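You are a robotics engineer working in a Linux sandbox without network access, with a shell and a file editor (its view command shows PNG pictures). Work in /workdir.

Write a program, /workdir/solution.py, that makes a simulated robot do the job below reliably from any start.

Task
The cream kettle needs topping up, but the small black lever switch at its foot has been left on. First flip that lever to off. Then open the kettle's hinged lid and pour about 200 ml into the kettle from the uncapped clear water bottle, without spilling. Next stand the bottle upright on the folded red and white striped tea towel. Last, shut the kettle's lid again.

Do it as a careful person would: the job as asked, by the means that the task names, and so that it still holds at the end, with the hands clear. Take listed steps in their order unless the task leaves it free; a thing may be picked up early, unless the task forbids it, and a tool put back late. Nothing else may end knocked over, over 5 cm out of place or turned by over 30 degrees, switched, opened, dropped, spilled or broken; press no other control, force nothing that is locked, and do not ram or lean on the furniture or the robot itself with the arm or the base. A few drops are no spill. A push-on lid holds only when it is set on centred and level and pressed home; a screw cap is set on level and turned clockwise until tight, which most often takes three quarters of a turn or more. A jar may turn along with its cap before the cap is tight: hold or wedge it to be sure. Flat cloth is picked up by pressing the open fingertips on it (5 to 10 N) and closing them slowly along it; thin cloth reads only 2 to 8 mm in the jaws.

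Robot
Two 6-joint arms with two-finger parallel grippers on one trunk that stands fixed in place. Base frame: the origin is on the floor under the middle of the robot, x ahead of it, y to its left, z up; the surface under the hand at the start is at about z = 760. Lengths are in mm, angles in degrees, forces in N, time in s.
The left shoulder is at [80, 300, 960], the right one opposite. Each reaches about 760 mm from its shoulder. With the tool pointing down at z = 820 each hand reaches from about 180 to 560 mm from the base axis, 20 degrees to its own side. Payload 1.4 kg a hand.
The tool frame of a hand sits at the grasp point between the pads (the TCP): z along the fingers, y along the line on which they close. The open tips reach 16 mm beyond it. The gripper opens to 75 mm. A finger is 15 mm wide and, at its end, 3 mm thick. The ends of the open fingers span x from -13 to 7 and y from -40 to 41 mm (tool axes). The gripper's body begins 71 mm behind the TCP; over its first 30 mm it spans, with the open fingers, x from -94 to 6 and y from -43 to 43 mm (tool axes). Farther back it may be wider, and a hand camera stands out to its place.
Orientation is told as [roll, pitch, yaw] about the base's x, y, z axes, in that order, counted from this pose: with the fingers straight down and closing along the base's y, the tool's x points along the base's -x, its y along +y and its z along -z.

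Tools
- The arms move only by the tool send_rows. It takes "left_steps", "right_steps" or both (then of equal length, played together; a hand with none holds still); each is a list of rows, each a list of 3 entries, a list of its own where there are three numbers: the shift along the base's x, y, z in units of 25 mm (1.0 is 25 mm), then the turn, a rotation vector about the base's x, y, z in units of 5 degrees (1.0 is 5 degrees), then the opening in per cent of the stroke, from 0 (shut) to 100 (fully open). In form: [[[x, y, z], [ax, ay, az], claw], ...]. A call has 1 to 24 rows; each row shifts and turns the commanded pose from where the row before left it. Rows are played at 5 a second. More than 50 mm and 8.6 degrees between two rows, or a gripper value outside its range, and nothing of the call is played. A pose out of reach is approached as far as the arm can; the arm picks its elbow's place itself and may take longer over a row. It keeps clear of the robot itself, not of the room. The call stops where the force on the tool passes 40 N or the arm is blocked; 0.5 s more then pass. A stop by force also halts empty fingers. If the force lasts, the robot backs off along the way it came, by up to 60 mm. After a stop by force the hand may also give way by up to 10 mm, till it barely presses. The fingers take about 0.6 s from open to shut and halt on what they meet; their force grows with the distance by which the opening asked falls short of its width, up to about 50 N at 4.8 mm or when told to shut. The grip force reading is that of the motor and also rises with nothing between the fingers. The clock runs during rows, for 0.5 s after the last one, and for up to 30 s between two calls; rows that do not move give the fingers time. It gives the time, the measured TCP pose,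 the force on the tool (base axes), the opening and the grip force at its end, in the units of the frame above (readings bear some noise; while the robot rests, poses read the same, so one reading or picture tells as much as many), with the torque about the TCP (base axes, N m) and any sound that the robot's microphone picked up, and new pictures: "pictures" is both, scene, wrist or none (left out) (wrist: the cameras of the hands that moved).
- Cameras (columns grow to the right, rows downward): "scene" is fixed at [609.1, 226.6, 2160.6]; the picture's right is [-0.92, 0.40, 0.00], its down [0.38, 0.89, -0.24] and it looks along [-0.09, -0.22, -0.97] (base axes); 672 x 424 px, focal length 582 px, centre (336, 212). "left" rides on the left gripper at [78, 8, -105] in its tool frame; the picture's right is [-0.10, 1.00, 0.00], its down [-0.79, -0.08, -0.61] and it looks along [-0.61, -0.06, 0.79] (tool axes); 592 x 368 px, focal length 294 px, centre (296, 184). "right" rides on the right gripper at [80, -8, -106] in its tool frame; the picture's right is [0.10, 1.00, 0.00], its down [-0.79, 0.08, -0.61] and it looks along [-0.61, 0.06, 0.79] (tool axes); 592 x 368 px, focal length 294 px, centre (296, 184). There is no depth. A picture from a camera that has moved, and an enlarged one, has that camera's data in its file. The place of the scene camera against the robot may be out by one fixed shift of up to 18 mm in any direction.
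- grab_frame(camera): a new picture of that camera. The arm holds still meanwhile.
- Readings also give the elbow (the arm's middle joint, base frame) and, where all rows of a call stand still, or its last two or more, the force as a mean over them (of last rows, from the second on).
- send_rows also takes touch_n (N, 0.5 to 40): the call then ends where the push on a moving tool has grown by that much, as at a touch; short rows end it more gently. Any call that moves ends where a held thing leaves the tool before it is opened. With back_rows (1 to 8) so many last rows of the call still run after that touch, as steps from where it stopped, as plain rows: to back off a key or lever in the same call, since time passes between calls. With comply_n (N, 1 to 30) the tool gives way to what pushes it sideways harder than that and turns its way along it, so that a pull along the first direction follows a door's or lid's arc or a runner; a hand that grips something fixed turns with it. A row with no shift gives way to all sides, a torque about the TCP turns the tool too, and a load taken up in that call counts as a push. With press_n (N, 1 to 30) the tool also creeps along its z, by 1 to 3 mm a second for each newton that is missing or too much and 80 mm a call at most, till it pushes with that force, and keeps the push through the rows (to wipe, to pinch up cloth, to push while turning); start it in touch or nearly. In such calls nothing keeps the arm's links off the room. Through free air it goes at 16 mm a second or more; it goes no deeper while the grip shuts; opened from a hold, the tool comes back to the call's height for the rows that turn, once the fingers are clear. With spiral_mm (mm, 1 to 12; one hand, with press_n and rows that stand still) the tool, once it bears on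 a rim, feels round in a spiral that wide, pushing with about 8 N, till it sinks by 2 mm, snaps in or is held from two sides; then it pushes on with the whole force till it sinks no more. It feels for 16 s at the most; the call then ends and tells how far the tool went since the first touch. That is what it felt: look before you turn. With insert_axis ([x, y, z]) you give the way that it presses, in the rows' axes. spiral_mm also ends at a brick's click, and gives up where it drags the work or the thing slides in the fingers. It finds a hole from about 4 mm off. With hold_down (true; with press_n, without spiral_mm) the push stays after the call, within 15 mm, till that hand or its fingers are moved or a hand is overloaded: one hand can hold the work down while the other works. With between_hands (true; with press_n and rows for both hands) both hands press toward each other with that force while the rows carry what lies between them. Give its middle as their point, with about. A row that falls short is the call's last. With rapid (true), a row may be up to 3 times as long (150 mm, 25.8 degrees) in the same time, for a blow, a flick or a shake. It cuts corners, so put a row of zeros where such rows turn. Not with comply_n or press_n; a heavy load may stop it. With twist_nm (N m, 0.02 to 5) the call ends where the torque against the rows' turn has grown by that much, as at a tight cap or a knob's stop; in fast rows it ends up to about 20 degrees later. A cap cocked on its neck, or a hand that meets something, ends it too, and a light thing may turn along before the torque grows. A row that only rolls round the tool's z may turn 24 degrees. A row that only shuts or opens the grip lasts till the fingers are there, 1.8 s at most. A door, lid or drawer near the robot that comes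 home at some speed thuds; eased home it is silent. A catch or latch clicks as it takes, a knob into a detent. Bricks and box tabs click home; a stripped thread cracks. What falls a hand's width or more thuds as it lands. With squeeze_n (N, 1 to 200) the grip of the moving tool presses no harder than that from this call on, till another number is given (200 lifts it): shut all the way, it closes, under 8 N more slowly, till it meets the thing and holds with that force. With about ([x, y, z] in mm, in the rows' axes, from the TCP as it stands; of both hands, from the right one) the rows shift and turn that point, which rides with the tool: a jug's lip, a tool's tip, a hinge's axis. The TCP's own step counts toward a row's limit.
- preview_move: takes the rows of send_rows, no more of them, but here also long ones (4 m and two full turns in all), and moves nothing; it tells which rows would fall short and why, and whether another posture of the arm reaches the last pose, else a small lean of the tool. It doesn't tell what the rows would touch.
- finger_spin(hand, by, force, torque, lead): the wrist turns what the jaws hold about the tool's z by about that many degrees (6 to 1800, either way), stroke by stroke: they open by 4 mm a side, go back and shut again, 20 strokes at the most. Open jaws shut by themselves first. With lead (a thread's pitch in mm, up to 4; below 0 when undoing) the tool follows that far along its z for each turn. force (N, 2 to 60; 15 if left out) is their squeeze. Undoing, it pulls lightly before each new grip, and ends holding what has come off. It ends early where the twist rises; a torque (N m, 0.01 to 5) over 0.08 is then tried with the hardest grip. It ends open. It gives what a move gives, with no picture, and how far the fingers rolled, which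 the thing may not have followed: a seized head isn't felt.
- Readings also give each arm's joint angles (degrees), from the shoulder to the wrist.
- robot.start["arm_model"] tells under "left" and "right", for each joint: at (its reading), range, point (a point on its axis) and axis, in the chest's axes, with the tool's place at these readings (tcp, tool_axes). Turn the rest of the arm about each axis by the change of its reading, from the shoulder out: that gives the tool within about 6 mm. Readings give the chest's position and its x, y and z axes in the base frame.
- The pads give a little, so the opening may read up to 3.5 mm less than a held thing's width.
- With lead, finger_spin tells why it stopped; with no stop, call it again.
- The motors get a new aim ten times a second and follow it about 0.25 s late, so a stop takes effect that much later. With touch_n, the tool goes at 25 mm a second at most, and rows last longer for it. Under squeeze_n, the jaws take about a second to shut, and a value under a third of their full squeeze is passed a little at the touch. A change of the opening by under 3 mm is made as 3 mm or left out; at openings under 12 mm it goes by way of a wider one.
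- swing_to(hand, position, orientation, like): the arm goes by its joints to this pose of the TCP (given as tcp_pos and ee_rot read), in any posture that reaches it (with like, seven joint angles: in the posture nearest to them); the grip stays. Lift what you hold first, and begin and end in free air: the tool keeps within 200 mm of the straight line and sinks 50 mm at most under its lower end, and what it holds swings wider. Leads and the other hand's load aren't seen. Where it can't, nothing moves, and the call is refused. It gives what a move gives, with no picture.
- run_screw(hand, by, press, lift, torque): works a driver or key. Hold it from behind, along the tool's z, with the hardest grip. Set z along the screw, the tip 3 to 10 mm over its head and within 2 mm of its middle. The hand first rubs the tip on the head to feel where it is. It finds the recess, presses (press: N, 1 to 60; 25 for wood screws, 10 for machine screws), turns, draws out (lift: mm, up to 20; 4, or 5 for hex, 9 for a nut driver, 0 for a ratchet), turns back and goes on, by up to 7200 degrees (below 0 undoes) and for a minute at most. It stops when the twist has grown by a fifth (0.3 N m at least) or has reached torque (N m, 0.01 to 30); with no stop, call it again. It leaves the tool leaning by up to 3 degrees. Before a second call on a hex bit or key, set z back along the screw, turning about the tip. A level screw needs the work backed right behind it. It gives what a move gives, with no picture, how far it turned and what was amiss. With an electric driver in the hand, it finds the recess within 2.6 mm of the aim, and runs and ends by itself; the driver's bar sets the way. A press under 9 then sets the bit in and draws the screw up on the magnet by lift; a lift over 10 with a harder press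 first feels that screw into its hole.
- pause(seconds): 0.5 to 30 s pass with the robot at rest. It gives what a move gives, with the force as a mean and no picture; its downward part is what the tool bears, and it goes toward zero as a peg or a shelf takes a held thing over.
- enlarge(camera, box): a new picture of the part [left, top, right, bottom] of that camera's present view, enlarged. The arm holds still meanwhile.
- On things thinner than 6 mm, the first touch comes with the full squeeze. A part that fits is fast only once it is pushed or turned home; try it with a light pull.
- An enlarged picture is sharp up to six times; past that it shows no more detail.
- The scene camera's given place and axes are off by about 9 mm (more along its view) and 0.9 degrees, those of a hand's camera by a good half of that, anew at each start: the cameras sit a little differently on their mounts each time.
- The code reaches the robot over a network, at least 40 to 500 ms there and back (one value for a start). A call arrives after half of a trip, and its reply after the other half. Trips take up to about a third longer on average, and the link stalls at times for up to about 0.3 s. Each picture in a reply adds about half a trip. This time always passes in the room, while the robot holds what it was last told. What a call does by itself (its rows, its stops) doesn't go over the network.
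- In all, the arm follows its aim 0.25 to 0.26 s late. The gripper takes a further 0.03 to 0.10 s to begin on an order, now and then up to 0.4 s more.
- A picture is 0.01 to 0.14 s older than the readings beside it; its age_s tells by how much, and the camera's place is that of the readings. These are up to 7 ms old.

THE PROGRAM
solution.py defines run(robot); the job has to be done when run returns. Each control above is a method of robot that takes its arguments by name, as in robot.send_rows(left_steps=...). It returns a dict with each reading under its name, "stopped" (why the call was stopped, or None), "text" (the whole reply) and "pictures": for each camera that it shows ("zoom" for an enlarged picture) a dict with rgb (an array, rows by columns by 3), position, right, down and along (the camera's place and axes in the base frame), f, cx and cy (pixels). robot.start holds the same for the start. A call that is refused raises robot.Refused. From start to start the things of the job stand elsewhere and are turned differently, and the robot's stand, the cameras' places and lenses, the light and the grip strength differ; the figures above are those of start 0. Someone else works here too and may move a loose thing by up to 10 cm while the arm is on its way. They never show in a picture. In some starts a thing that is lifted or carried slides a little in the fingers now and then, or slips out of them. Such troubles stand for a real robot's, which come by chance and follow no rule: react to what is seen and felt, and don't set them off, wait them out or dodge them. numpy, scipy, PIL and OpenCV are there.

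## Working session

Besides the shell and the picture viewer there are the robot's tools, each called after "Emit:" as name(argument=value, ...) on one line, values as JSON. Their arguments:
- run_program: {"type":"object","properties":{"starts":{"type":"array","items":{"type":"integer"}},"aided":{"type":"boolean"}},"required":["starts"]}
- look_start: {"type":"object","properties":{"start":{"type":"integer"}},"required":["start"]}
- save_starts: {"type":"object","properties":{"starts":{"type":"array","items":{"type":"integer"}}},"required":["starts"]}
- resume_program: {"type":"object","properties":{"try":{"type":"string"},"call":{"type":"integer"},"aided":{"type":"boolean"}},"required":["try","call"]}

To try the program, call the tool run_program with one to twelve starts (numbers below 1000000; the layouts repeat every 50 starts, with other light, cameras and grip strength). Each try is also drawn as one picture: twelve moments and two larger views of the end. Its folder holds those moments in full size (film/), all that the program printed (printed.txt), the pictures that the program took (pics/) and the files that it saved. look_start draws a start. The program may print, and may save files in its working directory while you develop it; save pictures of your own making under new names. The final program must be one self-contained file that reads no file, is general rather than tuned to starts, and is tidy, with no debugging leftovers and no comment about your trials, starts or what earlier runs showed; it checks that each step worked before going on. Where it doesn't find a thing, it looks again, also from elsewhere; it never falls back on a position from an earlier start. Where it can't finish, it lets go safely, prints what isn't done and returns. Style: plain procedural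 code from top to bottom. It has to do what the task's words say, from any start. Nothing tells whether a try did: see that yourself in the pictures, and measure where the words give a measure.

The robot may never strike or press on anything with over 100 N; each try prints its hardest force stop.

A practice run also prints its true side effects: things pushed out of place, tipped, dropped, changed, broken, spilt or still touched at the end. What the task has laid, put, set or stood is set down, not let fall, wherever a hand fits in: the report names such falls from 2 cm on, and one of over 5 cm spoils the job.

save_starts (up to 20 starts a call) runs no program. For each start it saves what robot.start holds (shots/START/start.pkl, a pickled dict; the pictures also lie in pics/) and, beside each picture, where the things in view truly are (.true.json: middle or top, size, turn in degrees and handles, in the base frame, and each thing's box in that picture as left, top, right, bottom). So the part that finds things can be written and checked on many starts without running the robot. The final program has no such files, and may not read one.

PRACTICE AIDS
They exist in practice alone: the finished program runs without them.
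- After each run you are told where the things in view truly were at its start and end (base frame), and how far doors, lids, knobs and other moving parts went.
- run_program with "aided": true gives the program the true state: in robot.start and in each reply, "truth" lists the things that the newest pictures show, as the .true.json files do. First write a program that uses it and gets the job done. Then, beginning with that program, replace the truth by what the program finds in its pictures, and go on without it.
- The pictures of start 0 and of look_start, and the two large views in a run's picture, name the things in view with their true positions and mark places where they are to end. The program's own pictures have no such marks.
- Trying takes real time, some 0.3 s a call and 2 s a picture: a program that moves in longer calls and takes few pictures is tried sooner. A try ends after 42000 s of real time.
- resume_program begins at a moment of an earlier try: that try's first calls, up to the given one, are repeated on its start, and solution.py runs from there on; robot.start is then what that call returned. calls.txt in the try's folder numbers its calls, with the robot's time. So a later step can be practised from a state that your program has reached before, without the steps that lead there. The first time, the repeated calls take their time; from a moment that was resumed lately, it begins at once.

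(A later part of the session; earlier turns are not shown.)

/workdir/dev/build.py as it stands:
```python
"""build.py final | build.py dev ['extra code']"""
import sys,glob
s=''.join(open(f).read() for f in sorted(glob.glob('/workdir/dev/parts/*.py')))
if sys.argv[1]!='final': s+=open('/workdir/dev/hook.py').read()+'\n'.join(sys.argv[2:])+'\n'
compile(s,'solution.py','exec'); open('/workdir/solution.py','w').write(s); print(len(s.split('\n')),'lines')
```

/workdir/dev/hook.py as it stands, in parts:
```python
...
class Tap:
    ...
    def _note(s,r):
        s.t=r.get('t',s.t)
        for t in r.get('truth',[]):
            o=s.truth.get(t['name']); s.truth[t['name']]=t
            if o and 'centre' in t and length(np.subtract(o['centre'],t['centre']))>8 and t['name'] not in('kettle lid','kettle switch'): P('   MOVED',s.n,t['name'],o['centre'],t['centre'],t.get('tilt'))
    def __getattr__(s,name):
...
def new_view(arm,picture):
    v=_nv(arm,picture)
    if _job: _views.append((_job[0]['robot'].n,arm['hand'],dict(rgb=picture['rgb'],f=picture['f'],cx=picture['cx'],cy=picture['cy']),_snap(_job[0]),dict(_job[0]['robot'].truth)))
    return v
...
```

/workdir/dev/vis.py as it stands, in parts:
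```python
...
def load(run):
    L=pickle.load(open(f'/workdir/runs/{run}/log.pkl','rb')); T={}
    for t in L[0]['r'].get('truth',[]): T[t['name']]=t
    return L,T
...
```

```bash
cd /workdir; cat runs/022_start1/out.txt; cat runs/022_start12/out.txt
```

```text
   ! 3 send_rows None ['right hand out of reach, approached as far as the arm can: row 6 (row 6: joint 4 at its end (1 is at the shoulder); short by 4.0 mm and 0.0 degrees)']
calls 7 real 10 cpu 0
   MOVED 0 lid [350.0, -400.0, 913.0] [400.0, -250.0, 766.0] 0
   MOVED 1 lid [400.0, -250.0, 766.0] [350.0, -400.0, 913.0] 0
   MOVED 1 lid [350.0, -400.0, 913.0] [400.0, -250.0, 766.0] 0
   MOVED 2 lid [400.0, -250.0, 766.0] [350.0, -400.0, 913.0] 0
   MOVED 2 lid [350.0, -400.0, 913.0] [400.0, -250.0, 766.0] 0
   MOVED 3 lid [400.0, -250.0, 766.0] [350.0, -400.0, 913.0] 0
   MOVED 3 lid [350.0, -400.0, 913.0] [400.0, -250.0, 766.0] 0
   MOVED 4 lid [400.0, -250.0, 766.0] [350.0, -400.0, 913.0] 0
   MOVED 4 lid [350.0, -400.0, 913.0] [400.0, -250.0, 766.0] 0
   MOVED 5 lid [400.0, -250.0, 766.0] [350.0, -400.0, 913.0] 0
   MOVED 5 lid [350.0, -400.0, 913.0] [400.0, -250.0, 766.0] 0
   MOVED 6 lid [400.0, -250.0, 766.0] [350.0, -400.0, 913.0] 0
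   MOVED 6 lid [350.0, -400.0, 913.0] [400.0, -250.0, 766.0] 0
   MOVED 7 lid [400.0, -250.0, 766.0] [350.0, -400.0, 913.0] 0
   MOVED 7 lid [350.0, -400.0, 913.0] [400.0, -250.0, 766.0] 0
   MOVED 8 lid [400.0, -250.0, 766.0] [350.0, -400.0, 913.0] 0
   MOVED 8 lid [350.0, -400.0, 913.0] [400.0, -250.0, 766.0] 0
   MOVED 9 lid [400.0, -250.0, 766.0] [350.0, -400.0, 913.0] 0
   MOVED 9 lid [350.0, -400.0, 913.0] [400.0, -250.0, 766.0] 0
   MOVED 10 lid [400.0, -250.0, 766.0] [350.0, -400.0, 913.0] 0
   MOVED 10 lid [350.0, -400.0, 913.0] [400.0, -250.0, 766.0] 0
   MOVED 11 lid [400.0, -250.0, 766.0] [350.0, -400.0, 913.0] 0
   MOVED 11 lid [350.0, -400.0, 913.0] [400.0, -250.0, 766.0] 0
   MOVED 12 lid [400.0, -250.0, 766.0] [350.0, -400.0, 913.0] 0
   MOVED 12 lid [350.0, -400.0, 913.0] [400.0, -250.0, 766.0] 0
   MOVED 13 lid [400.0, -250.0, 766.0] [350.0, -400.0, 913.0] 0
   MOVED 13 lid [350.0, -400.0, 913.0] [400.0, -250.0, 766.0] 0
   MOVED 14 lid [400.0, -250.0, 766.0] [350.0, -400.0, 913.0] 0
   MOVED 14 lid [350.0, -400.0, 913.0] [400.0, -250.0, 766.0] 0
   MOVED 15 lid [400.0, -250.0, 766.0] [350.0, -400.0, 913.0] 0
   MOVED 15 lid [350.0, -400.0, 913.0] [400.0, -250.0, 766.0] 0
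   MOVED 16 lid [400.0, -250.0, 766.0] [350.0, -400.0, 913.0] 0
   MOVED 16 lid [350.0, -400.0, 913.0] [400.0, -250.0, 766.0] 0
   MOVED 17 lid [400.0, -250.0, 766.0] [350.0, -400.0, 913.0] 0
   MOVED 17 lid [350.0, -400.0, 913.0] [400.0, -250.0, 766.0] 0
   MOVED 18 lid [400.0, -250.0, 766.0] [350.0, -400.0, 913.0] 0
   MOVED 18 lid [350.0, -400.0, 913.0] [400.0, -250.0, 766.0] 0
   MOVED 19 lid [400.0, -250.0, 766.0] [350.0, -400.0, 913.0] 0
   MOVED 19 lid [350.0, -400.0, 913.0] [400.0, -250.0, 766.0] 0
   MOVED 20 lid [400.0, -250.0, 766.0] [350.0, -400.0, 913.0] 0
   MOVED 20 lid [350.0, -400.0, 913.0] [400.0, -250.0, 766.0] 0
   MOVED 21 lid [400.0, -250.0, 766.0] [350.0, -400.0, 913.0] 0
   MOVED 21 lid [350.0, -400.0, 913.0] [400.0, -250.0, 766.0] 0
   MOVED 22 lid [400.0, -250.0, 766.0] [350.0, -400.0, 913.0] 0
   MOVED 22 lid [350.0, -400.0, 913.0] [400.0, -250.0, 766.0] 0
   MOVED 23 lid [400.0, -250.0, 766.0] [350.0, -400.0, 913.0] 0
   MOVED 23 lid [350.0, -400.0, 913.0] [400.0, -250.0, 766.0] 0
  6- 23    61 study_kettle left 6 Kerr [-14.2  -6.8   1. ] -1.3 tilt 0 off [-0.   0.2  0.1  3.5 -1.1 -0.1]
   MOVED 24 lid [400.0, -250.0, 766.0] [350.0, -400.0, 913.0] 0
   MOVED 24 lid [350.0, -400.0, 913.0] [400.0, -250.0, 766.0] 0
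   MOVED 25 lid [400.0, -250.0, 766.0] [350.0, -400.0, 913.0] 0
   MOVED 25 lid [350.0, -400.0, 913.0] [400.0, -250.0, 766.0] 0
   MOVED 26 lid [400.0, -250.0, 766.0] [350.0, -400.0, 913.0] 0
   MOVED 27 lid [350.0, -400.0, 913.0] [400.0, -250.0, 766.0] 0
   MOVED 29 lid [400.0, -250.0, 766.0] [350.0, -400.0, 913.0] 0
   MOVED 30 lid [350.0, -400.0, 913.0] [400.0, -250.0, 766.0] 0
   MOVED 30 lid [400.0, -250.0, 766.0] [350.0, -400.0, 913.0] 0
   MOVED 31 lid [350.0, -400.0, 913.0] [400.0, -250.0, 766.0] 0
   MOVED 32 lid [400.0, -250.0, 766.0] [350.0, -400.0, 913.0] 0
   MOVED 32 lid [350.0, -400.0, 913.0] [400.0, -250.0, 766.0] 0
   MOVED 33 lid [400.0, -250.0, 766.0] [350.0, -400.0, 913.0] 0
   MOVED 33 lid [350.0, -400.0, 913.0] [400.0, -250.0, 766.0] 0
   MOVED 34 lid [400.0, -250.0, 766.0] [350.0, -400.0, 913.0] 0
   MOVED 35 lid [350.0, -400.0, 913.0] [400.0, -250.0, 766.0] 0
   MOVED 35 lid [400.0, -250.0, 766.0] [350.0, -400.0, 913.0] 0
   MOVED 36 lid [350.0, -400.0, 913.0] [400.0, -250.0, 766.0] 0
   MOVED 37 lid [400.0, -250.0, 766.0] [350.0, -400.0, 913.0] 0
   MOVED 37 lid [350.0, -400.0, 913.0] [400.0, -250.0, 766.0] 0
   MOVED 38 lid [400.0, -250.0, 766.0] [350.0, -400.0, 913.0] 0
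   MOVED 38 lid [350.0, -400.0, 913.0] [400.0, -250.0, 766.0] 0
   MOVED 39 lid [400.0, -250.0, 766.0] [350.0, -400.0, 913.0] 0
   MOVED 39 lid [350.0, -400.0, 913.0] [400.0, -250.0, 766.0] 0
   MOVED 40 lid [400.0, -250.0, 766.0] [350.0, -400.0, 913.0] 0
   MOVED 40 lid [350.0, -400.0, 913.0] [400.0, -250.0, 766.0] 0
   MOVED 41 lid [400.0, -250.0, 766.0] [350.0, -400.0, 913.0] 0
   MOVED 41 lid [350.0, -400.0, 913.0] [400.0, -250.0, 766.0] 0
 23- 41   109 study_kettle right 6 Kerr [-1.2 13.8  1.6] 1.1 tilt 0 off [ 2.8  0.3 -0.5 -2.5 -3.  -3.3]
   MOVED 42 lid [400.0, -250.0, 766.0] [350.0, -400.0, 913.0] 0
   MOVED 42 lid [350.0, -400.0, 913.0] [400.0, -250.0, 766.0] 0
   MOVED 43 lid [400.0, -250.0, 766.0] [350.0, -400.0, 913.0] 0
   MOVED 43 lid [350.0, -400.0, 913.0] [400.0, -250.0, 766.0] 0
   MOVED 44 lid [400.0, -250.0, 766.0] [350.0, -400.0, 913.0] 0
   MOVED 44 lid [350.0, -400.0, 913.0] [400.0, -250.0, 766.0] 0
   MOVED 45 lid [400.0, -250.0, 766.0] [350.0, -400.0, 913.0] 0
   MOVED 45 lid [350.0, -400.0, 913.0] [400.0, -250.0, 766.0] 0
   MOVED 46 lid [400.0, -250.0, 766.0] [350.0, -400.0, 913.0] 0
   MOVED 46 lid [350.0, -400.0, 913.0] [400.0, -250.0, 766.0] 0
   MOVED 47 lid [400.0, -250.0, 766.0] [350.0, -400.0, 913.0] 0
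   MOVED 47 lid [350.0, -400.0, 913.0] [400.0, -250.0, 766.0] 0
   MOVED 48 lid [400.0, -250.0, 766.0] [350.0, -400.0, 913.0] 0
   MOVED 48 lid [350.0, -400.0, 913.0] [400.0, -250.0, 766.0] 0
   MOVED 49 lid [400.0, -250.0, 766.0] [350.0, -400.0, 913.0] 0
   MOVED 49 lid [350.0, -400.0, 913.0] [400.0, -250.0, 766.0] 0
   MOVED 50 lid [400.0, -250.0, 766.0] [350.0, -400.0, 913.0] 0
   MOVED 50 lid [350.0, -400.0, 913.0] [400.0, -250.0, 766.0] 0
   MOVED 51 lid [400.0, -250.0, 766.0] [350.0, -400.0, 913.0] 0
   MOVED 51 lid [350.0, -400.0, 913.0] [400.0, -250.0, 766.0] 0
   MOVED 52 lid [400.0, -250.0, 766.0] [350.0, -400.0, 913.0] 0
   MOVED 52 lid [350.0, -400.0, 913.0] [400.0, -250.0, 766.0] 0
   MOVED 53 lid [400.0, -250.0, 766.0] [350.0, -400.0, 913.0] 0
   MOVED 53 lid [350.0, -400.0, 913.0] [400.0, -250.0, 766.0] 0
   MOVED 54 lid [400.0, -250.0, 766.0] [350.0, -400.0, 913.0] 0
   MOVED 54 lid [350.0, -400.0, 913.0] [400.0, -250.0, 766.0] 0
   MOVED 55 lid [400.0, -250.0, 766.0] [350.0, -400.0, 913.0] 0
   MOVED 55 lid [350.0, -400.0, 913.0] [400.0, -250.0, 766.0] 0
   MOVED 62 lid [400.0, -250.0, 766.0] [350.0, -400.0, 913.0] 0
   MOVED 62 lid [350.0, -400.0, 913.0] [400.0, -250.0, 766.0] 0
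   MOVED 63 lid [400.0, -250.0, 766.0] [350.0, -400.0, 913.0] 0
   MOVED 63 lid [350.0, -400.0, 913.0] [400.0, -250.0, 766.0] 0
   MOVED 64 lid [400.0, -250.0, 766.0] [350.0, -400.0, 913.0] 0
   MOVED 64 lid [350.0, -400.0, 913.0] [400.0, -250.0, 766.0] 0
   MOVED 65 lid [400.0, -250.0, 766.0] [350.0, -400.0, 913.0] 0
   MOVED 65 lid [350.0, -400.0, 913.0] [400.0, -250.0, 766.0] 0
   MOVED 66 lid [400.0, -250.0, 766.0] [350.0, -400.0, 913.0] 0
   MOVED 66 lid [350.0, -400.0, 913.0] [400.0, -250.0, 766.0] 0
   MOVED 67 lid [400.0, -250.0, 766.0] [350.0, -400.0, 913.0] 0
   MOVED 67 lid [350.0, -400.0, 913.0] [400.0, -250.0, 766.0] 0
   MOVED 68 lid [400.0, -250.0, 766.0] [350.0, -400.0, 913.0] 0
   MOVED 68 lid [350.0, -400.0, 913.0] [400.0, -250.0, 766.0] 0
   MOVED 69 lid [400.0, -250.0, 766.0] [350.0, -400.0, 913.0] 0
   MOVED 69 lid [350.0, -400.0, 913.0] [400.0, -250.0, 766.0] 0
   MOVED 70 lid [400.0, -250.0, 766.0] [350.0, -400.0, 913.0] 0
   MOVED 70 lid [350.0, -400.0, 913.0] [400.0, -250.0, 766.0] 0
   MOVED 71 lid [400.0, -250.0, 766.0] [350.0, -400.0, 913.0] 0
   MOVED 71 lid [350.0, -400.0, 913.0] [400.0, -250.0, 766.0] 0
   MOVED 72 lid [400.0, -250.0, 766.0] [350.0, -400.0, 913.0] 0
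   MOVED 72 lid [350.0, -400.0, 913.0] [400.0, -250.0, 766.0] 0
   MOVED 73 lid [400.0, -250.0, 766.0] [350.0, -400.0, 913.0] 0
   MOVED 73 lid [350.0, -400.0, 913.0] [400.0, -250.0, 766.0] 0
   MOVED 74 lid [400.0, -250.0, 766.0] [350.0, -400.0, 913.0] 0
   MOVED 74 lid [350.0, -400.0, 913.0] [400.0, -250.0, 766.0] 0
   MOVED 75 lid [400.0, -250.0, 766.0] [350.0, -400.0, 913.0] 0
   MOVED 75 lid [350.0, -400.0, 913.0] [400.0, -250.0, 766.0] 0
   MOVED 76 lid [400.0, -250.0, 766.0] [350.0, -400.0, 913.0] 0
   MOVED 76 lid [350.0, -400.0, 913.0] [400.0, -250.0, 766.0] 0
   MOVED 77 lid [400.0, -250.0, 766.0] [350.0, -400.0, 913.0] 0
   MOVED 77 lid [350.0, -400.0, 913.0] [400.0, -250.0, 766.0] 0
   MOVED 78 lid [400.0, -250.0, 766.0] [350.0, -400.0, 913.0] 0
   MOVED 78 lid [350.0, -400.0, 913.0] [400.0, -250.0, 766.0] 0
   MOVED 79 lid [400.0, -250.0, 766.0] [350.0, -400.0, 913.0] 0
   MOVED 79 lid [350.0, -400.0, 913.0] [400.0, -250.0, 766.0] 0
   MOVED 80 lid [400.0, -250.0, 766.0] [350.0, -400.0, 913.0] 0
   MOVED 80 lid [350.0, -400.0, 913.0] [400.0, -250.0, 766.0] 0
   MOVED 81 lid [400.0, -250.0, 766.0] [350.0, -400.0, 913.0] 0
   MOVED 81 lid [350.0, -400.0, 913.0] [400.0, -250.0, 766.0] 0
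   MOVED 82 lid [400.0, -250.0, 766.0] [350.0, -400.0, 913.0] 0
   MOVED 82 lid [350.0, -400.0, 913.0] [400.0, -250.0, 766.0] 0
   MOVED 83 lid [400.0, -250.0, 766.0] [350.0, -400.0, 913.0] 0
   MOVED 83 lid [350.0, -400.0, 913.0] [400.0, -250.0, 766.0] 0
   MOVED 84 lid [400.0, -250.0, 766.0] [350.0, -400.0, 913.0] 0
   MOVED 84 lid [350.0, -400.0, 913.0] [400.0, -250.0, 766.0] 0
   MOVED 85 lid [400.0, -250.0, 766.0] [350.0, -400.0, 913.0] 0
   MOVED 85 lid [350.0, -400.0, 913.0] [400.0, -250.0, 766.0] 0
   MOVED 86 lid [400.0, -250.0, 766.0] [350.0, -400.0, 913.0] 0
   MOVED 86 lid [350.0, -400.0, 913.0] [400.0, -250.0, 766.0] 0
   MOVED 87 lid [400.0, -250.0, 766.0] [350.0, -400.0, 913.0] 0
   MOVED 87 lid [350.0, -400.0, 913.0] [400.0, -250.0, 766.0] 0
   MOVED 88 lid [400.0, -250.0, 766.0] [350.0, -400.0, 913.0] 0
   MOVED 88 lid [350.0, -400.0, 913.0] [400.0, -250.0, 766.0] 0
   MOVED 89 lid [400.0, -250.0, 766.0] [350.0, -400.0, 913.0] 0
   MOVED 89 lid [350.0, -400.0, 913.0] [400.0, -250.0, 766.0] 0
   MOVED 90 lid [400.0, -250.0, 766.0] [350.0, -400.0, 913.0] 0
   MOVED 90 lid [350.0, -400.0, 913.0] [400.0, -250.0, 766.0] 0
   MOVED 91 lid [400.0, -250.0, 766.0] [350.0, -400.0, 913.0] 0
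   MOVED 91 lid [350.0, -400.0, 913.0] [400.0, -250.0, 766.0] 0
   MOVED 92 lid [400.0, -250.0, 766.0] [350.0, -400.0, 913.0] 0
   MOVED 92 lid [350.0, -400.0, 913.0] [400.0, -250.0, 766.0] 0
   MOVED 93 lid [400.0, -250.0, 766.0] [350.0, -400.0, 913.0] 0
   MOVED 93 lid [350.0, -400.0, 913.0] [400.0, -250.0, 766.0] 0
   MOVED 94 lid [400.0, -250.0, 766.0] [350.0, -400.0, 913.0] 0
   MOVED 94 lid [350.0, -400.0, 913.0] [400.0, -250.0, 766.0] 0
   MOVED 95 lid [400.0, -250.0, 766.0] [350.0, -400.0, 913.0] 0
   MOVED 95 lid [350.0, -400.0, 913.0] [400.0, -250.0, 766.0] 0
   MOVED 96 lid [400.0, -250.0, 766.0] [350.0, -400.0, 913.0] 0
   MOVED 96 lid [350.0, -400.0, 913.0] [400.0, -250.0, 766.0] 0
   MOVED 97 lid [400.0, -250.0, 766.0] [350.0, -400.0, 913.0] 0
   MOVED 97 lid [350.0, -400.0, 913.0] [400.0, -250.0, 766.0] 0
   MOVED 98 lid [400.0, -250.0, 766.0] [350.0, -400.0, 913.0] 0
   MOVED 98 lid [350.0, -400.0, 913.0] [400.0, -250.0, 766.0] 0
   MOVED 99 lid [400.0, -250.0, 766.0] [350.0, -400.0, 913.0] 0
   MOVED 99 lid [350.0, -400.0, 913.0] [400.0, -250.0, 766.0] 0
   MOVED 100 lid [400.0, -250.0, 766.0] [350.0, -400.0, 913.0] 0
   MOVED 100 lid [350.0, -400.0, 913.0] [400.0, -250.0, 766.0] 0
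   MOVED 101 lid [400.0, -250.0, 766.0] [350.0, -400.0, 913.0] 0
   MOVED 101 lid [350.0, -400.0, 913.0] [400.0, -250.0, 766.0] 0
   MOVED 102 lid [400.0, -250.0, 766.0] [350.0, -400.0, 913.0] 0
   MOVED 102 lid [350.0, -400.0, 913.0] [400.0, -250.0, 766.0] 0
   MOVED 103 lid [400.0, -250.0, 766.0] [350.0, -400.0, 913.0] 0
   MOVED 103 lid [350.0, -400.0, 913.0] [400.0, -250.0, 766.0] 0
   MOVED 104 lid [400.0, -250.0, 766.0] [350.0, -400.0, 913.0] 0
   MOVED 104 lid [350.0, -400.0, 913.0] [400.0, -250.0, 766.0] 0
   MOVED 105 lid [400.0, -250.0, 766.0] [350.0, -400.0, 913.0] 0
   MOVED 106 lid [350.0, -400.0, 913.0] [400.0, -250.0, 766.0] 0
   MOVED 106 lid [400.0, -250.0, 766.0] [350.0, -400.0, 913.0] 0
   MOVED 107 lid [350.0, -400.0, 913.0] [400.0, -250.0, 766.0] 0
   MOVED 107 lid [400.0, -250.0, 766.0] [350.0, -400.0, 913.0] 0
   MOVED 108 lid [350.0, -400.0, 913.0] [400.0, -250.0, 766.0] 0
   MOVED 111 lid [400.0, -250.0, 766.0] [350.0, -400.0, 913.0] 0
   MOVED 111 lid [350.0, -400.0, 913.0] [400.0, -250.0, 766.0] 0
 41-111   225 find bottle [497.2 300.  760. ] true [500.0, 289.0, 866.0]
   MOVED 112 lid [400.0, -250.0, 766.0] [350.0, -400.0, 913.0] 0
   MOVED 112 lid [350.0, -400.0, 913.0] [400.0, -250.0, 766.0] 0
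   MOVED 113 lid [400.0, -250.0, 766.0] [350.0, -400.0, 913.0] 0
   MOVED 113 lid [350.0, -400.0, 913.0] [400.0, -250.0, 766.0] 0
   MOVED 114 lid [400.0, -250.0, 766.0] [350.0, -400.0, 913.0] 0
   MOVED 114 lid [350.0, -400.0, 913.0] [400.0, -250.0, 766.0] 0
   MOVED 115 lid [400.0, -250.0, 766.0] [350.0, -400.0, 913.0] 0
   MOVED 115 lid [350.0, -400.0, 913.0] [400.0, -250.0, 766.0] 0
   MOVED 116 lid [400.0, -250.0, 766.0] [350.0, -400.0, 913.0] 0
   MOVED 116 lid [350.0, -400.0, 913.0] [400.0, -250.0, 766.0] 0
   MOVED 117 lid [400.0, -250.0, 766.0] [350.0, -400.0, 913.0] 0
   MOVED 117 lid [350.0, -400.0, 913.0] [400.0, -250.0, 766.0] 0
   MOVED 118 lid [400.0, -250.0, 766.0] [350.0, -400.0, 913.0] 0
   MOVED 118 lid [350.0, -400.0, 913.0] [400.0, -250.0, 766.0] 0
   MOVED 119 lid [400.0, -250.0, 766.0] [350.0, -400.0, 913.0] 0
   MOVED 119 lid [350.0, -400.0, 913.0] [400.0, -250.0, 766.0] 0
   MOVED 120 lid [400.0, -250.0, 766.0] [350.0, -400.0, 913.0] 0
   MOVED 120 lid [350.0, -400.0, 913.0] [400.0, -250.0, 766.0] 0
   MOVED 121 lid [400.0, -250.0, 766.0] [350.0, -400.0, 913.0] 0
   MOVED 121 lid [350.0, -400.0, 913.0] [400.0, -250.0, 766.0] 0
111-121   252 find towel [365.8 -29.5 777. ] true [371.0, -29.0, 768.0]
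   MOVED 122 lid [400.0, -250.0, 766.0] [350.0, -400.0, 913.0] 0
   MOVED 122 lid [350.0, -400.0, 913.0] [400.0, -250.0, 766.0] 0
   MOVED 123 lid [400.0, -250.0, 766.0] [350.0, -400.0, 913.0] 0
   MOVED 123 lid [350.0, -400.0, 913.0] [400.0, -250.0, 766.0] 0
   MOVED 124 lid [400.0, -250.0, 766.0] [350.0, -400.0, 913.0] 0
   MOVED 124 lid [350.0, -400.0, 913.0] [400.0, -250.0, 766.0] 0
   MOVED 125 lid [400.0, -250.0, 766.0] [350.0, -400.0, 913.0] 0
   MOVED 125 lid [350.0, -400.0, 913.0] [400.0, -250.0, 766.0] 0
< truncated lines 233-234 >
....0, -250.0, 766.0] 0
   MOVED 127 lid [400.0, -250.0, 766.0] [350.0, -400.0, 913.0] 0
   MOVED 127 lid [350.0, -400.0, 913.0] [400.0, -250.0, 766.0] 0
   MOVED 128 lid [400.0, -250.0, 766.0] [350.0, -400.0, 913.0] 0
   MOVED 128 lid [350.0, -400.0, 913.0] [400.0, -250.0, 766.0] 0
   MOVED 129 lid [400.0, -250.0, 766.0] [350.0, -400.0, 913.0] 0
   MOVED 129 lid [350.0, -400.0, 913.0] [400.0, -250.0, 766.0] 0
   MOVED 130 lid [400.0, -250.0, 766.0] [350.0, -400.0, 913.0] 0
   MOVED 130 lid [350.0, -400.0, 913.0] [400.0, -250.0, 766.0] 0
   MOVED 131 lid [400.0, -250.0, 766.0] [350.0, -400.0, 913.0] 0
   MOVED 131 lid [350.0, -400.0, 913.0] [400.0, -250.0, 766.0] 0
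   MOVED 132 lid [400.0, -250.0, 766.0] [350.0, -400.0, 913.0] 0
   MOVED 132 lid [350.0, -400.0, 913.0] [400.0, -250.0, 766.0] 0
   MOVED 133 lid [400.0, -250.0, 766.0] [350.0, -400.0, 913.0] 0
   MOVED 133 lid [350.0, -400.0, 913.0] [400.0, -250.0, 766.0] 0
   MOVED 134 lid [400.0, -250.0, 766.0] [350.0, -400.0, 913.0] 0
   MOVED 134 lid [350.0, -400.0, 913.0] [400.0, -250.0, 766.0] 0
   MOVED 135 lid [400.0, -250.0, 766.0] [350.0, -400.0, 913.0] 0
   MOVED 135 lid [350.0, -400.0, 913.0] [400.0, -250.0, 766.0] 0
   MOVED 136 lid [400.0, -250.0, 766.0] [350.0, -400.0, 913.0] 0
   MOVED 136 lid [350.0, -400.0, 913.0] [400.0, -250.0, 766.0] 0
   MOVED 137 lid [400.0, -250.0, 766.0] [350.0, -400.0, 913.0] 0
   MOVED 137 lid [350.0, -400.0, 913.0] [400.0, -250.0, 766.0] 0
   MOVED 138 lid [400.0, -250.0, 766.0] [350.0, -400.0, 913.0] 0
   MOVED 138 lid [350.0, -400.0, 913.0] [400.0, -250.0, 766.0] 0
   MOVED 139 lid [400.0, -250.0, 766.0] [350.0, -400.0, 913.0] 0
   MOVED 139 lid [350.0, -400.0, 913.0] [400.0, -250.0, 766.0] 0
   MOVED 140 lid [400.0, -250.0, 766.0] [350.0, -400.0, 913.0] 0
   MOVED 140 lid [350.0, -400.0, 913.0] [400.0, -250.0, 766.0] 0
   MOVED 141 lid [400.0, -250.0, 766.0] [350.0, -400.0, 913.0] 0
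   MOVED 141 lid [350.0, -400.0, 913.0] [400.0, -250.0, 766.0] 0
   MOVED 142 lid [400.0, -250.0, 766.0] [350.0, -400.0, 913.0] 0
   MOVED 142 lid [350.0, -400.0, 913.0] [400.0, -250.0, 766.0] 0
   MOVED 143 lid [400.0, -250.0, 766.0] [350.0, -400.0, 913.0] 0
   MOVED 143 lid [350.0, -400.0, 913.0] [400.0, -250.0, 766.0] 0
   MOVED 144 lid [400.0, -250.0, 766.0] [350.0, -400.0, 913.0] 0
   MOVED 144 lid [350.0, -400.0, 913.0] [400.0, -250.0, 766.0] 0
   MOVED 145 lid [400.0, -250.0, 766.0] [350.0, -400.0, 913.0] 0
   MOVED 145 lid [350.0, -400.0, 913.0] [400.0, -250.0, 766.0] 0
   MOVED 146 lid [400.0, -250.0, 766.0] [350.0, -400.0, 913.0] 0
   MOVED 146 lid [350.0, -400.0, 913.0] [400.0, -250.0, 766.0] 0
   MOVED 147 lid [400.0, -250.0, 766.0] [350.0, -400.0, 913.0] 0
   MOVED 147 lid [350.0, -400.0, 913.0] [400.0, -250.0, 766.0] 0
   MOVED 148 lid [400.0, -250.0, 766.0] [350.0, -400.0, 913.0] 0
   MOVED 148 lid [350.0, -400.0, 913.0] [400.0, -250.0, 766.0] 0
   MOVED 149 lid [400.0, -250.0, 766.0] [350.0, -400.0, 913.0] 0
   MOVED 149 lid [350.0, -400.0, 913.0] [400.0, -250.0, 766.0] 0
121-149   333 study_kettle left 14 Kerr [-2.7 17.4  0.1] 2.5 tilt 0 off [ 2.2  0.4 -0.5  3.5 -1.  -0.8]
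   MOVED 150 lid [400.0, -250.0, 766.0] [350.0, -400.0, 913.0] 0
   MOVED 150 lid [350.0, -400.0, 913.0] [400.0, -250.0, 766.0] 0
   MOVED 151 lid [400.0, -250.0, 766.0] [350.0, -400.0, 913.0] 0
   MOVED 152 lid [350.0, -400.0, 913.0] [400.0, -250.0, 766.0] 0
   MOVED 152 lid [400.0, -250.0, 766.0] [350.0, -400.0, 913.0] 0
   MOVED 153 lid [350.0, -400.0, 913.0] [400.0, -250.0, 766.0] 0
   MOVED 153 lid [400.0, -250.0, 766.0] [350.0, -400.0, 913.0] 0
   MOVED 154 lid [350.0, -400.0, 913.0] [400.0, -250.0, 766.0] 0
   MOVED 154 lid [400.0, -250.0, 766.0] [350.0, -400.0, 913.0] 0
   MOVED 155 lid [350.0, -400.0, 913.0] [400.0, -250.0, 766.0] 0
   MOVED 155 lid [400.0, -250.0, 766.0] [350.0, -400.0, 913.0] 0
   MOVED 156 lid [350.0, -400.0, 913.0] [400.0, -250.0, 766.0] 0
   MOVED 156 lid [400.0, -250.0, 766.0] [350.0, -400.0, 913.0] 0
   MOVED 157 lid [350.0, -400.0, 913.0] [400.0, -250.0, 766.0] 0
   MOVED 158 lid [400.0, -250.0, 766.0] [350.0, -400.0, 913.0] 0
   MOVED 158 lid [350.0, -400.0, 913.0] [400.0, -250.0, 766.0] 0
   MOVED 159 lid [400.0, -250.0, 766.0] [350.0, -400.0, 913.0] 0
   MOVED 159 lid [350.0, -400.0, 913.0] [400.0, -250.0, 766.0] 0
   MOVED 160 lid [400.0, -250.0, 766.0] [350.0, -400.0, 913.0] 0
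   MOVED 160 lid [350.0, -400.0, 913.0] [400.0, -250.0, 766.0] 0
   MOVED 161 lid [400.0, -250.0, 766.0] [350.0, -400.0, 913.0] 0
   MOVED 162 lid [350.0, -400.0, 913.0] [400.0, -250.0, 766.0] 0
   MOVED 162 lid [400.0, -250.0, 766.0] [350.0, -400.0, 913.0] 0
   MOVED 163 lid [350.0, -400.0, 913.0] [400.0, -250.0, 766.0] 0
   MOVED 163 lid [400.0, -250.0, 766.0] [350.0, -400.0, 913.0] 0
   MOVED 164 lid [350.0, -400.0, 913.0] [400.0, -250.0, 766.0] 0
   MOVED 164 lid [400.0, -250.0, 766.0] [350.0, -400.0, 913.0] 0
   MOVED 165 lid [350.0, -400.0, 913.0] [400.0, -250.0, 766.0] 0
   MOVED 165 lid [400.0, -250.0, 766.0] [350.0, -400.0, 913.0] 0
   MOVED 166 lid [350.0, -400.0, 913.0] [400.0, -250.0, 766.0] 0
   MOVED 166 lid [400.0, -250.0, 766.0] [350.0, -400.0, 913.0] 0
   MOVED 167 lid [350.0, -400.0, 913.0] [400.0, -250.0, 766.0] 0
   MOVED 167 lid [400.0, -250.0, 766.0] [350.0, -400.0, 913.0] 0
   MOVED 168 lid [350.0, -400.0, 913.0] [400.0, -250.0, 766.0] 0
   MOVED 168 lid [400.0, -250.0, 766.0] [350.0, -400.0, 913.0] 0
   MOVED 169 lid [350.0, -400.0, 913.0] [400.0, -250.0, 766.0] 0
   MOVED 169 lid [400.0, -250.0, 766.0] [350.0, -400.0, 913.0] 0
   MOVED 170 lid [350.0, -400.0, 913.0] [400.0, -250.0, 766.0] 0
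   MOVED 170 lid [400.0, -250.0, 766.0] [350.0, -400.0, 913.0] 0
   MOVED 171 lid [350.0, -400.0, 913.0] [400.0, -250.0, 766.0] 0
   MOVED 171 lid [400.0, -250.0, 766.0] [350.0, -400.0, 913.0] 0
   MOVED 172 lid [350.0, -400.0, 913.0] [400.0, -250.0, 766.0] 0
   MOVED 172 lid [400.0, -250.0, 766.0] [350.0, -400.0, 913.0] 0
   MOVED 173 lid [350.0, -400.0, 913.0] [400.0, -250.0, 766.0] 0
   MOVED 173 lid [400.0, -250.0, 766.0] [350.0, -400.0, 913.0] 0
   MOVED 174 lid [350.0, -400.0, 913.0] [400.0, -250.0, 766.0] 0
   MOVED 174 lid [400.0, -250.0, 766.0] [350.0, -400.0, 913.0] 0
   MOVED 175 lid [350.0, -400.0, 913.0] [400.0, -250.0, 766.0] 0
   MOVED 175 lid [400.0, -250.0, 766.0] [350.0, -400.0, 913.0] 0
   MOVED 176 lid [350.0, -400.0, 913.0] [400.0, -250.0, 766.0] 0
   MOVED 176 lid [400.0, -250.0, 766.0] [350.0, -400.0, 913.0] 0
   MOVED 177 lid [350.0, -400.0, 913.0] [400.0, -250.0, 766.0] 0
   MOVED 179 lid [400.0, -250.0, 766.0] [350.0, -400.0, 913.0] 0
   MOVED 180 lid [350.0, -400.0, 913.0] [400.0, -250.0, 766.0] 0
   MOVED 180 lid [400.0, -250.0, 766.0] [350.0, -400.0, 913.0] 0
   MOVED 181 lid [350.0, -400.0, 913.0] [400.0, -250.0, 766.0] 0
   MOVED 182 lid [400.0, -250.0, 766.0] [350.0, -400.0, 913.0] 0
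   MOVED 182 lid [350.0, -400.0, 913.0] [400.0, -250.0, 766.0] 0
   MOVED 183 lid [400.0, -250.0, 766.0] [350.0, -400.0, 913.0] 0
   MOVED 184 lid [350.0, -400.0, 913.0] [400.0, -250.0, 766.0] 0
   MOVED 184 lid [400.0, -250.0, 766.0] [350.0, -400.0, 913.0] 0
   MOVED 185 lid [350.0, -400.0, 913.0] [400.0, -250.0, 766.0] 0
   MOVED 185 lid [400.0, -250.0, 766.0] [350.0, -400.0, 913.0] 0
   MOVED 186 lid [350.0, -400.0, 913.0] [400.0, -250.0, 766.0] 0
149-186   431 study_kettle right 14 Kerr [-0.2 22.1  0.3] 3.0 tilt 0 off [ 3.5 -0.5 -0.  -2.7 -2.9 -3.6]
  0-186   431 survey =====
186-186   431 plan_hook ('right', (20, 33, -90))
   MOVED 187 lid [400.0, -250.0, 766.0] [350.0, -400.0, 913.0] 0
   MOVED 187 lid [350.0, -400.0, 913.0] [400.0, -250.0, 766.0] 0
   MOVED 188 lid [400.0, -250.0, 766.0] [350.0, -400.0, 913.0] 0
   MOVED 188 lid [350.0, -400.0, 913.0] [400.0, -250.0, 766.0] 0
   MOVED 189 lid [400.0, -250.0, 766.0] [350.0, -400.0, 913.0] 0
   MOVED 190 lid [350.0, -400.0, 913.0] [400.0, -250.0, 766.0] 0
   MOVED 190 lid [400.0, -250.0, 766.0] [350.0, -400.0, 913.0] 0
186-190   440 sight_kettle right [ 33.  15. 129. -24. -16. -68.] Kerr [ 2.3 20.7  1.1] 0.8 tilt 0
   MOVED 191 lid [350.0, -400.0, 913.0] [400.0, -250.0, 766.0] 0
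   MOVED 191 lid [400.0, -250.0, 766.0] [350.0, -400.0, 913.0] 0
   MOVED 192 lid [350.0, -400.0, 913.0] [400.0, -250.0, 766.0] 0
   MOVED 192 lid [400.0, -250.0, 766.0] [350.0, -400.0, 913.0] 0
   MOVED 193 lid [350.0, -400.0, 913.0] [400.0, -250.0, 766.0] 0
   MOVED 193 lid [400.0, -250.0, 766.0] [350.0, -400.0, 913.0] 0
   MOVED 194 lid [350.0, -400.0, 913.0] [400.0, -250.0, 766.0] 0
   MOVED 194 lid [400.0, -250.0, 766.0] [350.0, -400.0, 913.0] 0
   MOVED 195 lid [350.0, -400.0, 913.0] [400.0, -250.0, 766.0] 0
196-197   453 set_fingers (26.6, 6.5)
197-198   455 set_fingers (22.4, 14.4)
   ! 199 send_rows None ['heard: click']
198-199   456 set_fingers (17.5, 27.6)
   MOVED 202 lid [400.0, -250.0, 766.0] [350.0, -400.0, 913.0] 0
   MOVED 203 lid [350.0, -400.0, 913.0] [400.0, -250.0, 766.0] 0
   MOVED 203 lid [400.0, -250.0, 766.0] [350.0, -400.0, 913.0] 0
   MOVED 204 lid [350.0, -400.0, 913.0] [400.0, -250.0, 766.0] 0
   MOVED 204 lid [400.0, -250.0, 766.0] [350.0, -400.0, 913.0] 0
   MOVED 205 lid [350.0, -400.0, 913.0] [400.0, -250.0, 766.0] 0
   MOVED 205 lid [400.0, -250.0, 766.0] [350.0, -400.0, 913.0] 0
   MOVED 206 lid [350.0, -400.0, 913.0] [400.0, -250.0, 766.0] 0
   MOVED 206 lid [400.0, -250.0, 766.0] [350.0, -400.0, 913.0] 0
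204-206   466 sight_kettle right [ 33.  15. 128. -24. -17. -68.] Kerr [-0.8 22.2 -0.3] 1.8 tilt 0
   MOVED 207 lid [350.0, -400.0, 913.0] [400.0, -250.0, 766.0] 0
   MOVED 207 lid [400.0, -250.0, 766.0] [350.0, -400.0, 913.0] 0
206-207   466 lever_angle (-4.0, 0.0)
   MOVED 208 lid [350.0, -400.0, 913.0] [400.0, -250.0, 766.0] 0
   MOVED 209 lid [400.0, -250.0, 766.0] [350.0, -400.0, 913.0] 0
   MOVED 209 lid [350.0, -400.0, 913.0] [400.0, -250.0, 766.0] 0
   MOVED 210 lid [400.0, -250.0, 766.0] [350.0, -400.0, 913.0] 0
   MOVED 210 lid [350.0, -400.0, 913.0] [400.0, -250.0, 766.0] 0
186-210   476 switch_off =====
210-210   476 plan_knob ('right', -80)
   MOVED 211 lid [400.0, -250.0, 766.0] [350.0, -400.0, 913.0] 0
   MOVED 212 lid [350.0, -400.0, 913.0] [400.0, -250.0, 766.0] 0
   MOVED 212 lid [400.0, -250.0, 766.0] [350.0, -400.0, 913.0] 0
   MOVED 213 lid [350.0, -400.0, 913.0] [400.0, -250.0, 766.0] 0
   MOVED 213 lid [400.0, -250.0, 766.0] [350.0, -400.0, 913.0] 0
210-213   481 sight_kettle right [ 27.  20. 115.  -9.  -1.   6.] Kerr [ 0.9 20.7  0.7] 2.3 tilt 0
   MOVED 214 lid [350.0, -400.0, 913.0] [400.0, -250.0, 766.0] 0
   MOVED 214 lid [400.0, -250.0, 766.0] [350.0, -400.0, 913.0] 0
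213-214   481 lid_angle (-1.0, -0.0)
   MOVED 215 lid [350.0, -400.0, 913.0] [400.0, -250.0, 766.0] 0
   MOVED 215 lid [400.0, -250.0, 766.0] [350.0, -400.0, 913.0] 0
   MOVED 216 lid [350.0, -400.0, 913.0] [400.0, -250.0, 766.0] 0
   MOVED 216 lid [400.0, -250.0, 766.0] [350.0, -400.0, 913.0] 0
   MOVED 217 lid [350.0, -400.0, 913.0] [400.0, -250.0, 766.0] 0
219-220   493 set_fingers (21.7, 58.8)
214-220   493 grip_knob (True, 21.7)
220-220   493 knob_held_at (array([0.2, 2.3]), 21.7)
221-221   495 knob_held_at (array([0.5, 3.8]), 21.7)
222-222   498 knob_held_at (array([0.6, 6.1]), 21.3)
223-223   500 knob_held_at (array([1.1, 6.5]), 21.3)
224-224   502 knob_held_at (array([1. , 5.7]), 21.3)
225-225   504 knob_held_at (array([1.2, 7.5]), 20.9)
226-226   506 knob_held_at (array([2.5, 4.9]), 20.5)
227-227   509 knob_held_at (array([10.5,  9.7]), 20.5)
231-231   529 knob_held_at (array([73.3,  3.1]), 20.5)
   MOVED 236 lid [400.0, -250.0, 766.0] [350.0, -400.0, 913.0] 0
   MOVED 237 lid [350.0, -400.0, 913.0] [400.0, -250.0, 766.0] 0
   MOVED 237 lid [400.0, -250.0, 766.0] [350.0, -400.0, 913.0] 0
   MOVED 238 lid [350.0, -400.0, 913.0] [400.0, -250.0, 766.0] 0
   MOVED 238 lid [400.0, -250.0, 766.0] [350.0, -400.0, 913.0] 0
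235-238   545 sight_kettle right [ 27.  20. 115. -10.  -2.   7.] Kerr [ 0.4 24.1  0.9] 2.1 tilt 0
   MOVED 239 lid [350.0, -400.0, 913.0] [400.0, -250.0, 766.0] 0
   MOVED 239 lid [400.0, -250.0, 766.0] [350.0, -400.0, 913.0] 0
238-239   545 lid_angle (1.5, 2.9)
   MOVED 240 lid [350.0, -400.0, 913.0] [400.0, -250.0, 766.0] 0
   MOVED 240 lid [400.0, -250.0, 766.0] [350.0, -400.0, 913.0] 0
   MOVED 241 lid [350.0, -400.0, 913.0] [400.0, -250.0, 766.0] 0
   MOVED 241 lid [400.0, -250.0, 766.0] [350.0, -400.0, 913.0] 0
   MOVED 242 lid [350.0, -400.0, 913.0] [400.0, -250.0, 766.0] 0
245-246   558 set_fingers (21.7, 59.3)
239-246   558 grip_knob (True, 21.7)
246-246   558 knob_held_at (array([2.6, 0.1]), 21.7)
247-247   560 knob_held_at (array([4.4, 2. ]), 21.7)
248-248   562 knob_held_at (array([7.6, 4.3]), 21.7)
252-252   582 knob_held_at (array([81. ,  2.4]), 21.7)
   MOVED 257 lid [400.0, -250.0, 766.0] [350.0, -400.0, 913.0] 0
   MOVED 258 lid [350.0, -400.0, 913.0] [400.0, -250.0, 766.0] 0
   MOVED 258 lid [400.0, -250.0, 766.0] [350.0, -400.0, 913.0] 0
   MOVED 259 lid [350.0, -400.0, 913.0] [400.0, -250.0, 766.0] 0
   MOVED 259 lid [400.0, -250.0, 766.0] [350.0, -400.0, 913.0] 0
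256-259   596 sight_kettle right [ 27.  20. 115. -10.  -1.   7.] Kerr [-0.3 23.4  0.7] 2.4 tilt 0
   MOVED 260 lid [350.0, -400.0, 913.0] [400.0, -250.0, 766.0] 0
   MOVED 260 lid [400.0, -250.0, 766.0] [350.0, -400.0, 913.0] 0
259-260   596 lid_angle (74.0, 82.0)
   MOVED 261 lid [350.0, -400.0, 913.0] [400.0, -250.0, 766.0] 0
   MOVED 261 lid [400.0, -250.0, 766.0] [350.0, -400.0, 913.0] 0
   MOVED 262 lid [350.0, -400.0, 913.0] [400.0, -250.0, 766.0] 0
   MOVED 262 lid [400.0, -250.0, 766.0] [350.0, -400.0, 913.0] 0
   MOVED 263 lid [350.0, -400.0, 913.0] [400.0, -250.0, 766.0] 0
270-271   618 set_fingers (0.0, 45.6)
260-271   618 grip_knob (False, 0.0)
   MOVED 276 lid [400.0, -250.0, 766.0] [350.0, -400.0, 913.0] 0
   MOVED 277 lid [350.0, -400.0, 913.0] [400.0, -250.0, 766.0] 0
   MOVED 277 lid [400.0, -250.0, 766.0] [350.0, -400.0, 913.0] 0
   MOVED 278 lid [350.0, -400.0, 913.0] [400.0, -250.0, 766.0] 0
   MOVED 278 lid [400.0, -250.0, 766.0] [350.0, -400.0, 913.0] 0
   MOVED 279 lid [350.0, -400.0, 913.0] [400.0, -250.0, 766.0] 0
   MOVED 279 lid [400.0, -250.0, 766.0] [350.0, -400.0, 913.0] 0
275-279   633 sight_kettle right [ 27.  20. 115. -10.  -1.   6.] Kerr [ 1.3 21.4  0.7] 2.2 tilt 0
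   MOVED 280 lid [350.0, -400.0, 913.0] [400.0, -250.0, 766.0] 0
   MOVED 280 lid [400.0, -250.0, 766.0] [350.0, -400.0, 913.0] 0
279-280   633 lid_angle (3.0, 2.9)
   MOVED 281 lid [350.0, -400.0, 913.0] [400.0, -250.0, 766.0] 0
   MOVED 281 lid [400.0, -250.0, 766.0] [350.0, -400.0, 913.0] 0
   MOVED 282 lid [350.0, -400.0, 913.0] [400.0, -250.0, 766.0] 0
   MOVED 282 lid [400.0, -250.0, 766.0] [350.0, -400.0, 913.0] 0
   MOVED 283 lid [350.0, -400.0, 913.0] [400.0, -250.0, 766.0] 0
   MOVED 283 lid [400.0, -250.0, 766.0] [350.0, -400.0, 913.0] 0
   MOVED 284 lid [350.0, -400.0, 913.0] [400.0, -250.0, 766.0] 0
   MOVED 284 lid [400.0, -250.0, 766.0] [350.0, -400.0, 913.0] 0
   MOVED 285 lid [350.0, -400.0, 913.0] [400.0, -250.0, 766.0] 0
calls 285 real 701 cpu 29
```

```bash
cd /workdir/dev; sed -i "s/t\['name'\] not in('kettle lid','kettle switch')/t['name'] not in('kettle lid','kettle switch','lid','dial') and 'cord' not in t['name']/" hook.py
cat >> dv.py <<'EOF'
def views(run):
    """yield (n, job, arm, view, truth) as the program had them"""
    for n,h,pic,snap,T in pickle.load(open(f'/workdir/runs/{run}/views.pkl','rb')):
        job=pickle.loads(snap); arm=job['arms'][h]; yield n,job,arm,new_view(arm,pic),T
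def label(v,s,w=592):
    im=np.ascontiguousarray(np.clip(v['rgb'] if isinstance(v,dict) else v,0,255).astype(np.uint8)); cv2.putText(im,str(s),(5,20),0,.6,(0,255,0),2); return im
EOF
python3 - <<'EOF'
from dv import *
S=[]
for s in range(50):
    st=pickle.load(open(f'/workdir/shots/{s}/start.pkl','rb')); S.append(st['left_tcp_pos']+st['right_tcp_pos']+st['chest position'])
S=np.array(S); print(S.min(0),S.max(0)); print([(i,S[i,:6].round().tolist()) for i in range(50) if abs(S[i,:6]-S[0,:6]).max()>15][:8])
L=pickle.load(open('/workdir/runs/022_start12/log.pkl','rb'))
for n in list(range(220,236))+list(range(248,254)):
    r=L[n][2]; T={t['name']:t for t in r.get('truth',[])}
    print(n,r['right_tcp_pos'],r['right_ee_rot'],r['right_ft_force'],r['right_wrist_torque'],r['right_finger_gap'],T.get('kettle lid',{}).get('now'),T.get('kettle',{}).get('tilt'),T.get('kettle',{}).get('yaw'),T.get('kettle',{}).get('centre'))
EOF
```

```text
[ 304.3  297.4  884.3  386.7 -303.4  883.3   -0.2   -0.2  959.8] [ 497.4  303.5  890.7  399.1 -222.   887.     0.2    0.2  960.2]
[(3, [398.0, 300.0, 886.0, 387.0, -222.0, 885.0]), (4, [497.0, 298.0, 885.0, 397.0, -301.0, 884.0]), (12, [308.0, 300.0, 885.0, 395.0, -299.0, 884.0]), (15, [497.0, 303.0, 885.0, 398.0, -302.0, 884.0]), (25, [307.0, 302.0, 886.0, 398.0, -301.0, 884.0]), (33, [306.0, 302.0, 888.0, 396.0, -302.0, 884.0]), (42, [304.0, 301.0, 887.0, 398.0, -303.0, 884.0])]
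220 [673.1, -2.2, 981.5] [29.6, -83.6, -17.2] [-3.7, -1.3, -0.2] [-0.05, -0.13, -0.01] 21.7 0.0 0 -89.0 [652.0, -41.0, 874.0]
221 [672.3, -0.7, 982.2] [42.2, -83.4, -29.5] [4.4, 1.6, 2.1] [-0.57, 0.12, 0.11] 21.7 0.1 0 -89.0 [652.0, -41.0, 874.0]
222 [672.6, 0.1, 983.3] [65.8, -80.3, -53.5] [2.6, 3.0, 0.2] [-0.47, -0.04, 0.09] 21.3 0.1 0 -89.0 [651.0, -41.0, 874.0]
223 [673.0, 0.2, 984.4] [75.8, -76.9, -63.6] [1.6, 2.4, -1.7] [-0.41, -0.1, -0.06] 21.3 0.1 0 -89.0 [652.0, -41.0, 874.0]
224 [672.4, -0.3, 985.5] [80.4, -75.7, -67.7] [7.5, 3.7, -1.4] [-1.06, 0.08, -0.14] 21.3 0.1 0 -88.0 [651.0, -41.0, 874.0]
225 [671.7, 1.8, 986.5] [84.6, -72.1, -71.8] [2.5, 1.2, -0.3] [-1.03, -0.04, -0.04] 20.9 0.1 0 -88.0 [651.0, -41.0, 874.0]
226 [673.4, -1.1, 987.6] [86.5, -69.5, -74.3] [1.1, 1.8, 3.0] [-1.39, 0.67, -0.16] 20.5 0.2 1 -89.0 [652.0, -42.0, 874.0]
227 [674.0, -0.4, 1001.1] [92.1, -60.6, -80.6] [-4.5, -2.3, 2.6] [-0.71, 1.15, -0.07] 20.5 10.6 0 -90.0 [652.0, -39.0, 874.0]
228 [670.2, -4.6, 1000.8] [85.9, -61.3, -72.3] [9.4, 5.8, -4.0] [0.23, -0.1, 0.01] 20.5 9.5 0 -88.0 [651.0, -39.0, 874.0]
229 [670.0, -21.7, 1022.4] [92.2, -42.3, -78.1] [3.5, 2.9, -1.8] [-0.01, 0.13, -0.04] 20.5 28.8 1 -88.0 [650.0, -40.0, 875.0]
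230 [670.9, -46.8, 1038.6] [95.4, -22.9, -81.1] [7.2, 5.3, -1.9] [0.19, -0.05, 0.01] 20.5 48.2 1 -89.0 [650.0, -41.0, 875.0]
231 [671.8, -74.3, 1045.2] [97.1, -3.8, -82.8] [1.7, 3.2, 1.6] [0.23, -0.1, -0.07] 20.5 67.5 1 -90.0 [650.0, -43.0, 875.0]
232 [676.0, -87.2, 1042.1] [96.7, -3.9, -84.5] [0.9, 0.2, 2.1] [0.04, 0.04, 0.09] 41.8 2.9 0 -90.0 [652.0, -40.0, 874.0]
233 [671.7, -79.3, 1032.5] [95.0, -14.2, -84.0] [4.7, 1.4, -1.9] [0.04, -0.05, -0.04] 41.8 2.9 0 -90.0 [652.0, -40.0, 874.0]
234 [620.6, -84.5, 1032.2] [95.9, -14.8, -84.0] [4.6, 1.0, -1.3] [-0.03, 0.07, -0.01] 41.8 2.9 0 -90.0 [652.0, -40.0, 874.0]
235 [620.4, -84.6, 1032.6] [96.0, -14.7, -84.0] [4.1, 0.4, -1.7] [-0.01, 0.07, 0.05] 74.9 2.9 0 -90.0 [652.0, -40.0, 874.0]
248 [674.1, 1.2, 992.4] [75.9, -79.3, -64.7] [-0.1, 0.0, 0.5] [-0.21, 0.02, 0.06] 21.7 9.1 0 -91.0 [653.0, -38.0, 874.0]
249 [674.5, -13.3, 1015.3] [89.9, -61.2, -78.5] [4.1, 1.7, -1.3] [-0.04, -0.2, -0.06] 21.7 27.9 0 -91.0 [653.0, -38.0, 874.0]
250 [674.1, -32.2, 1031.8] [94.3, -42.7, -82.4] [2.4, 3.1, -1.3] [-0.19, -0.02, -0.03] 21.7 46.6 0 -91.0 [654.0, -38.0, 874.0]
251 [674.3, -55.9, 1042.3] [96.4, -23.9, -84.0] [3.3, 0.3, -2.0] [-0.06, -0.37, 0.01] 21.7 65.5 0 -91.0 [654.0, -38.0, 874.0]
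252 [675.7, -80.6, 1043.4] [97.1, -7.3, -85.1] [1.0, 0.7, 2.9] [-0.56, 0.16, -0.03] 21.7 82.0 0 -91.0 [654.0, -38.0, 874.0]
253 [675.5, -80.6, 1043.7] [97.0, -4.9, -84.8] [0.7, 0.8, 2.5] [-0.1, 0.04, 0.02] 41.4 81.6 0 -91.0 [654.0, -38.0, 874.0]
```

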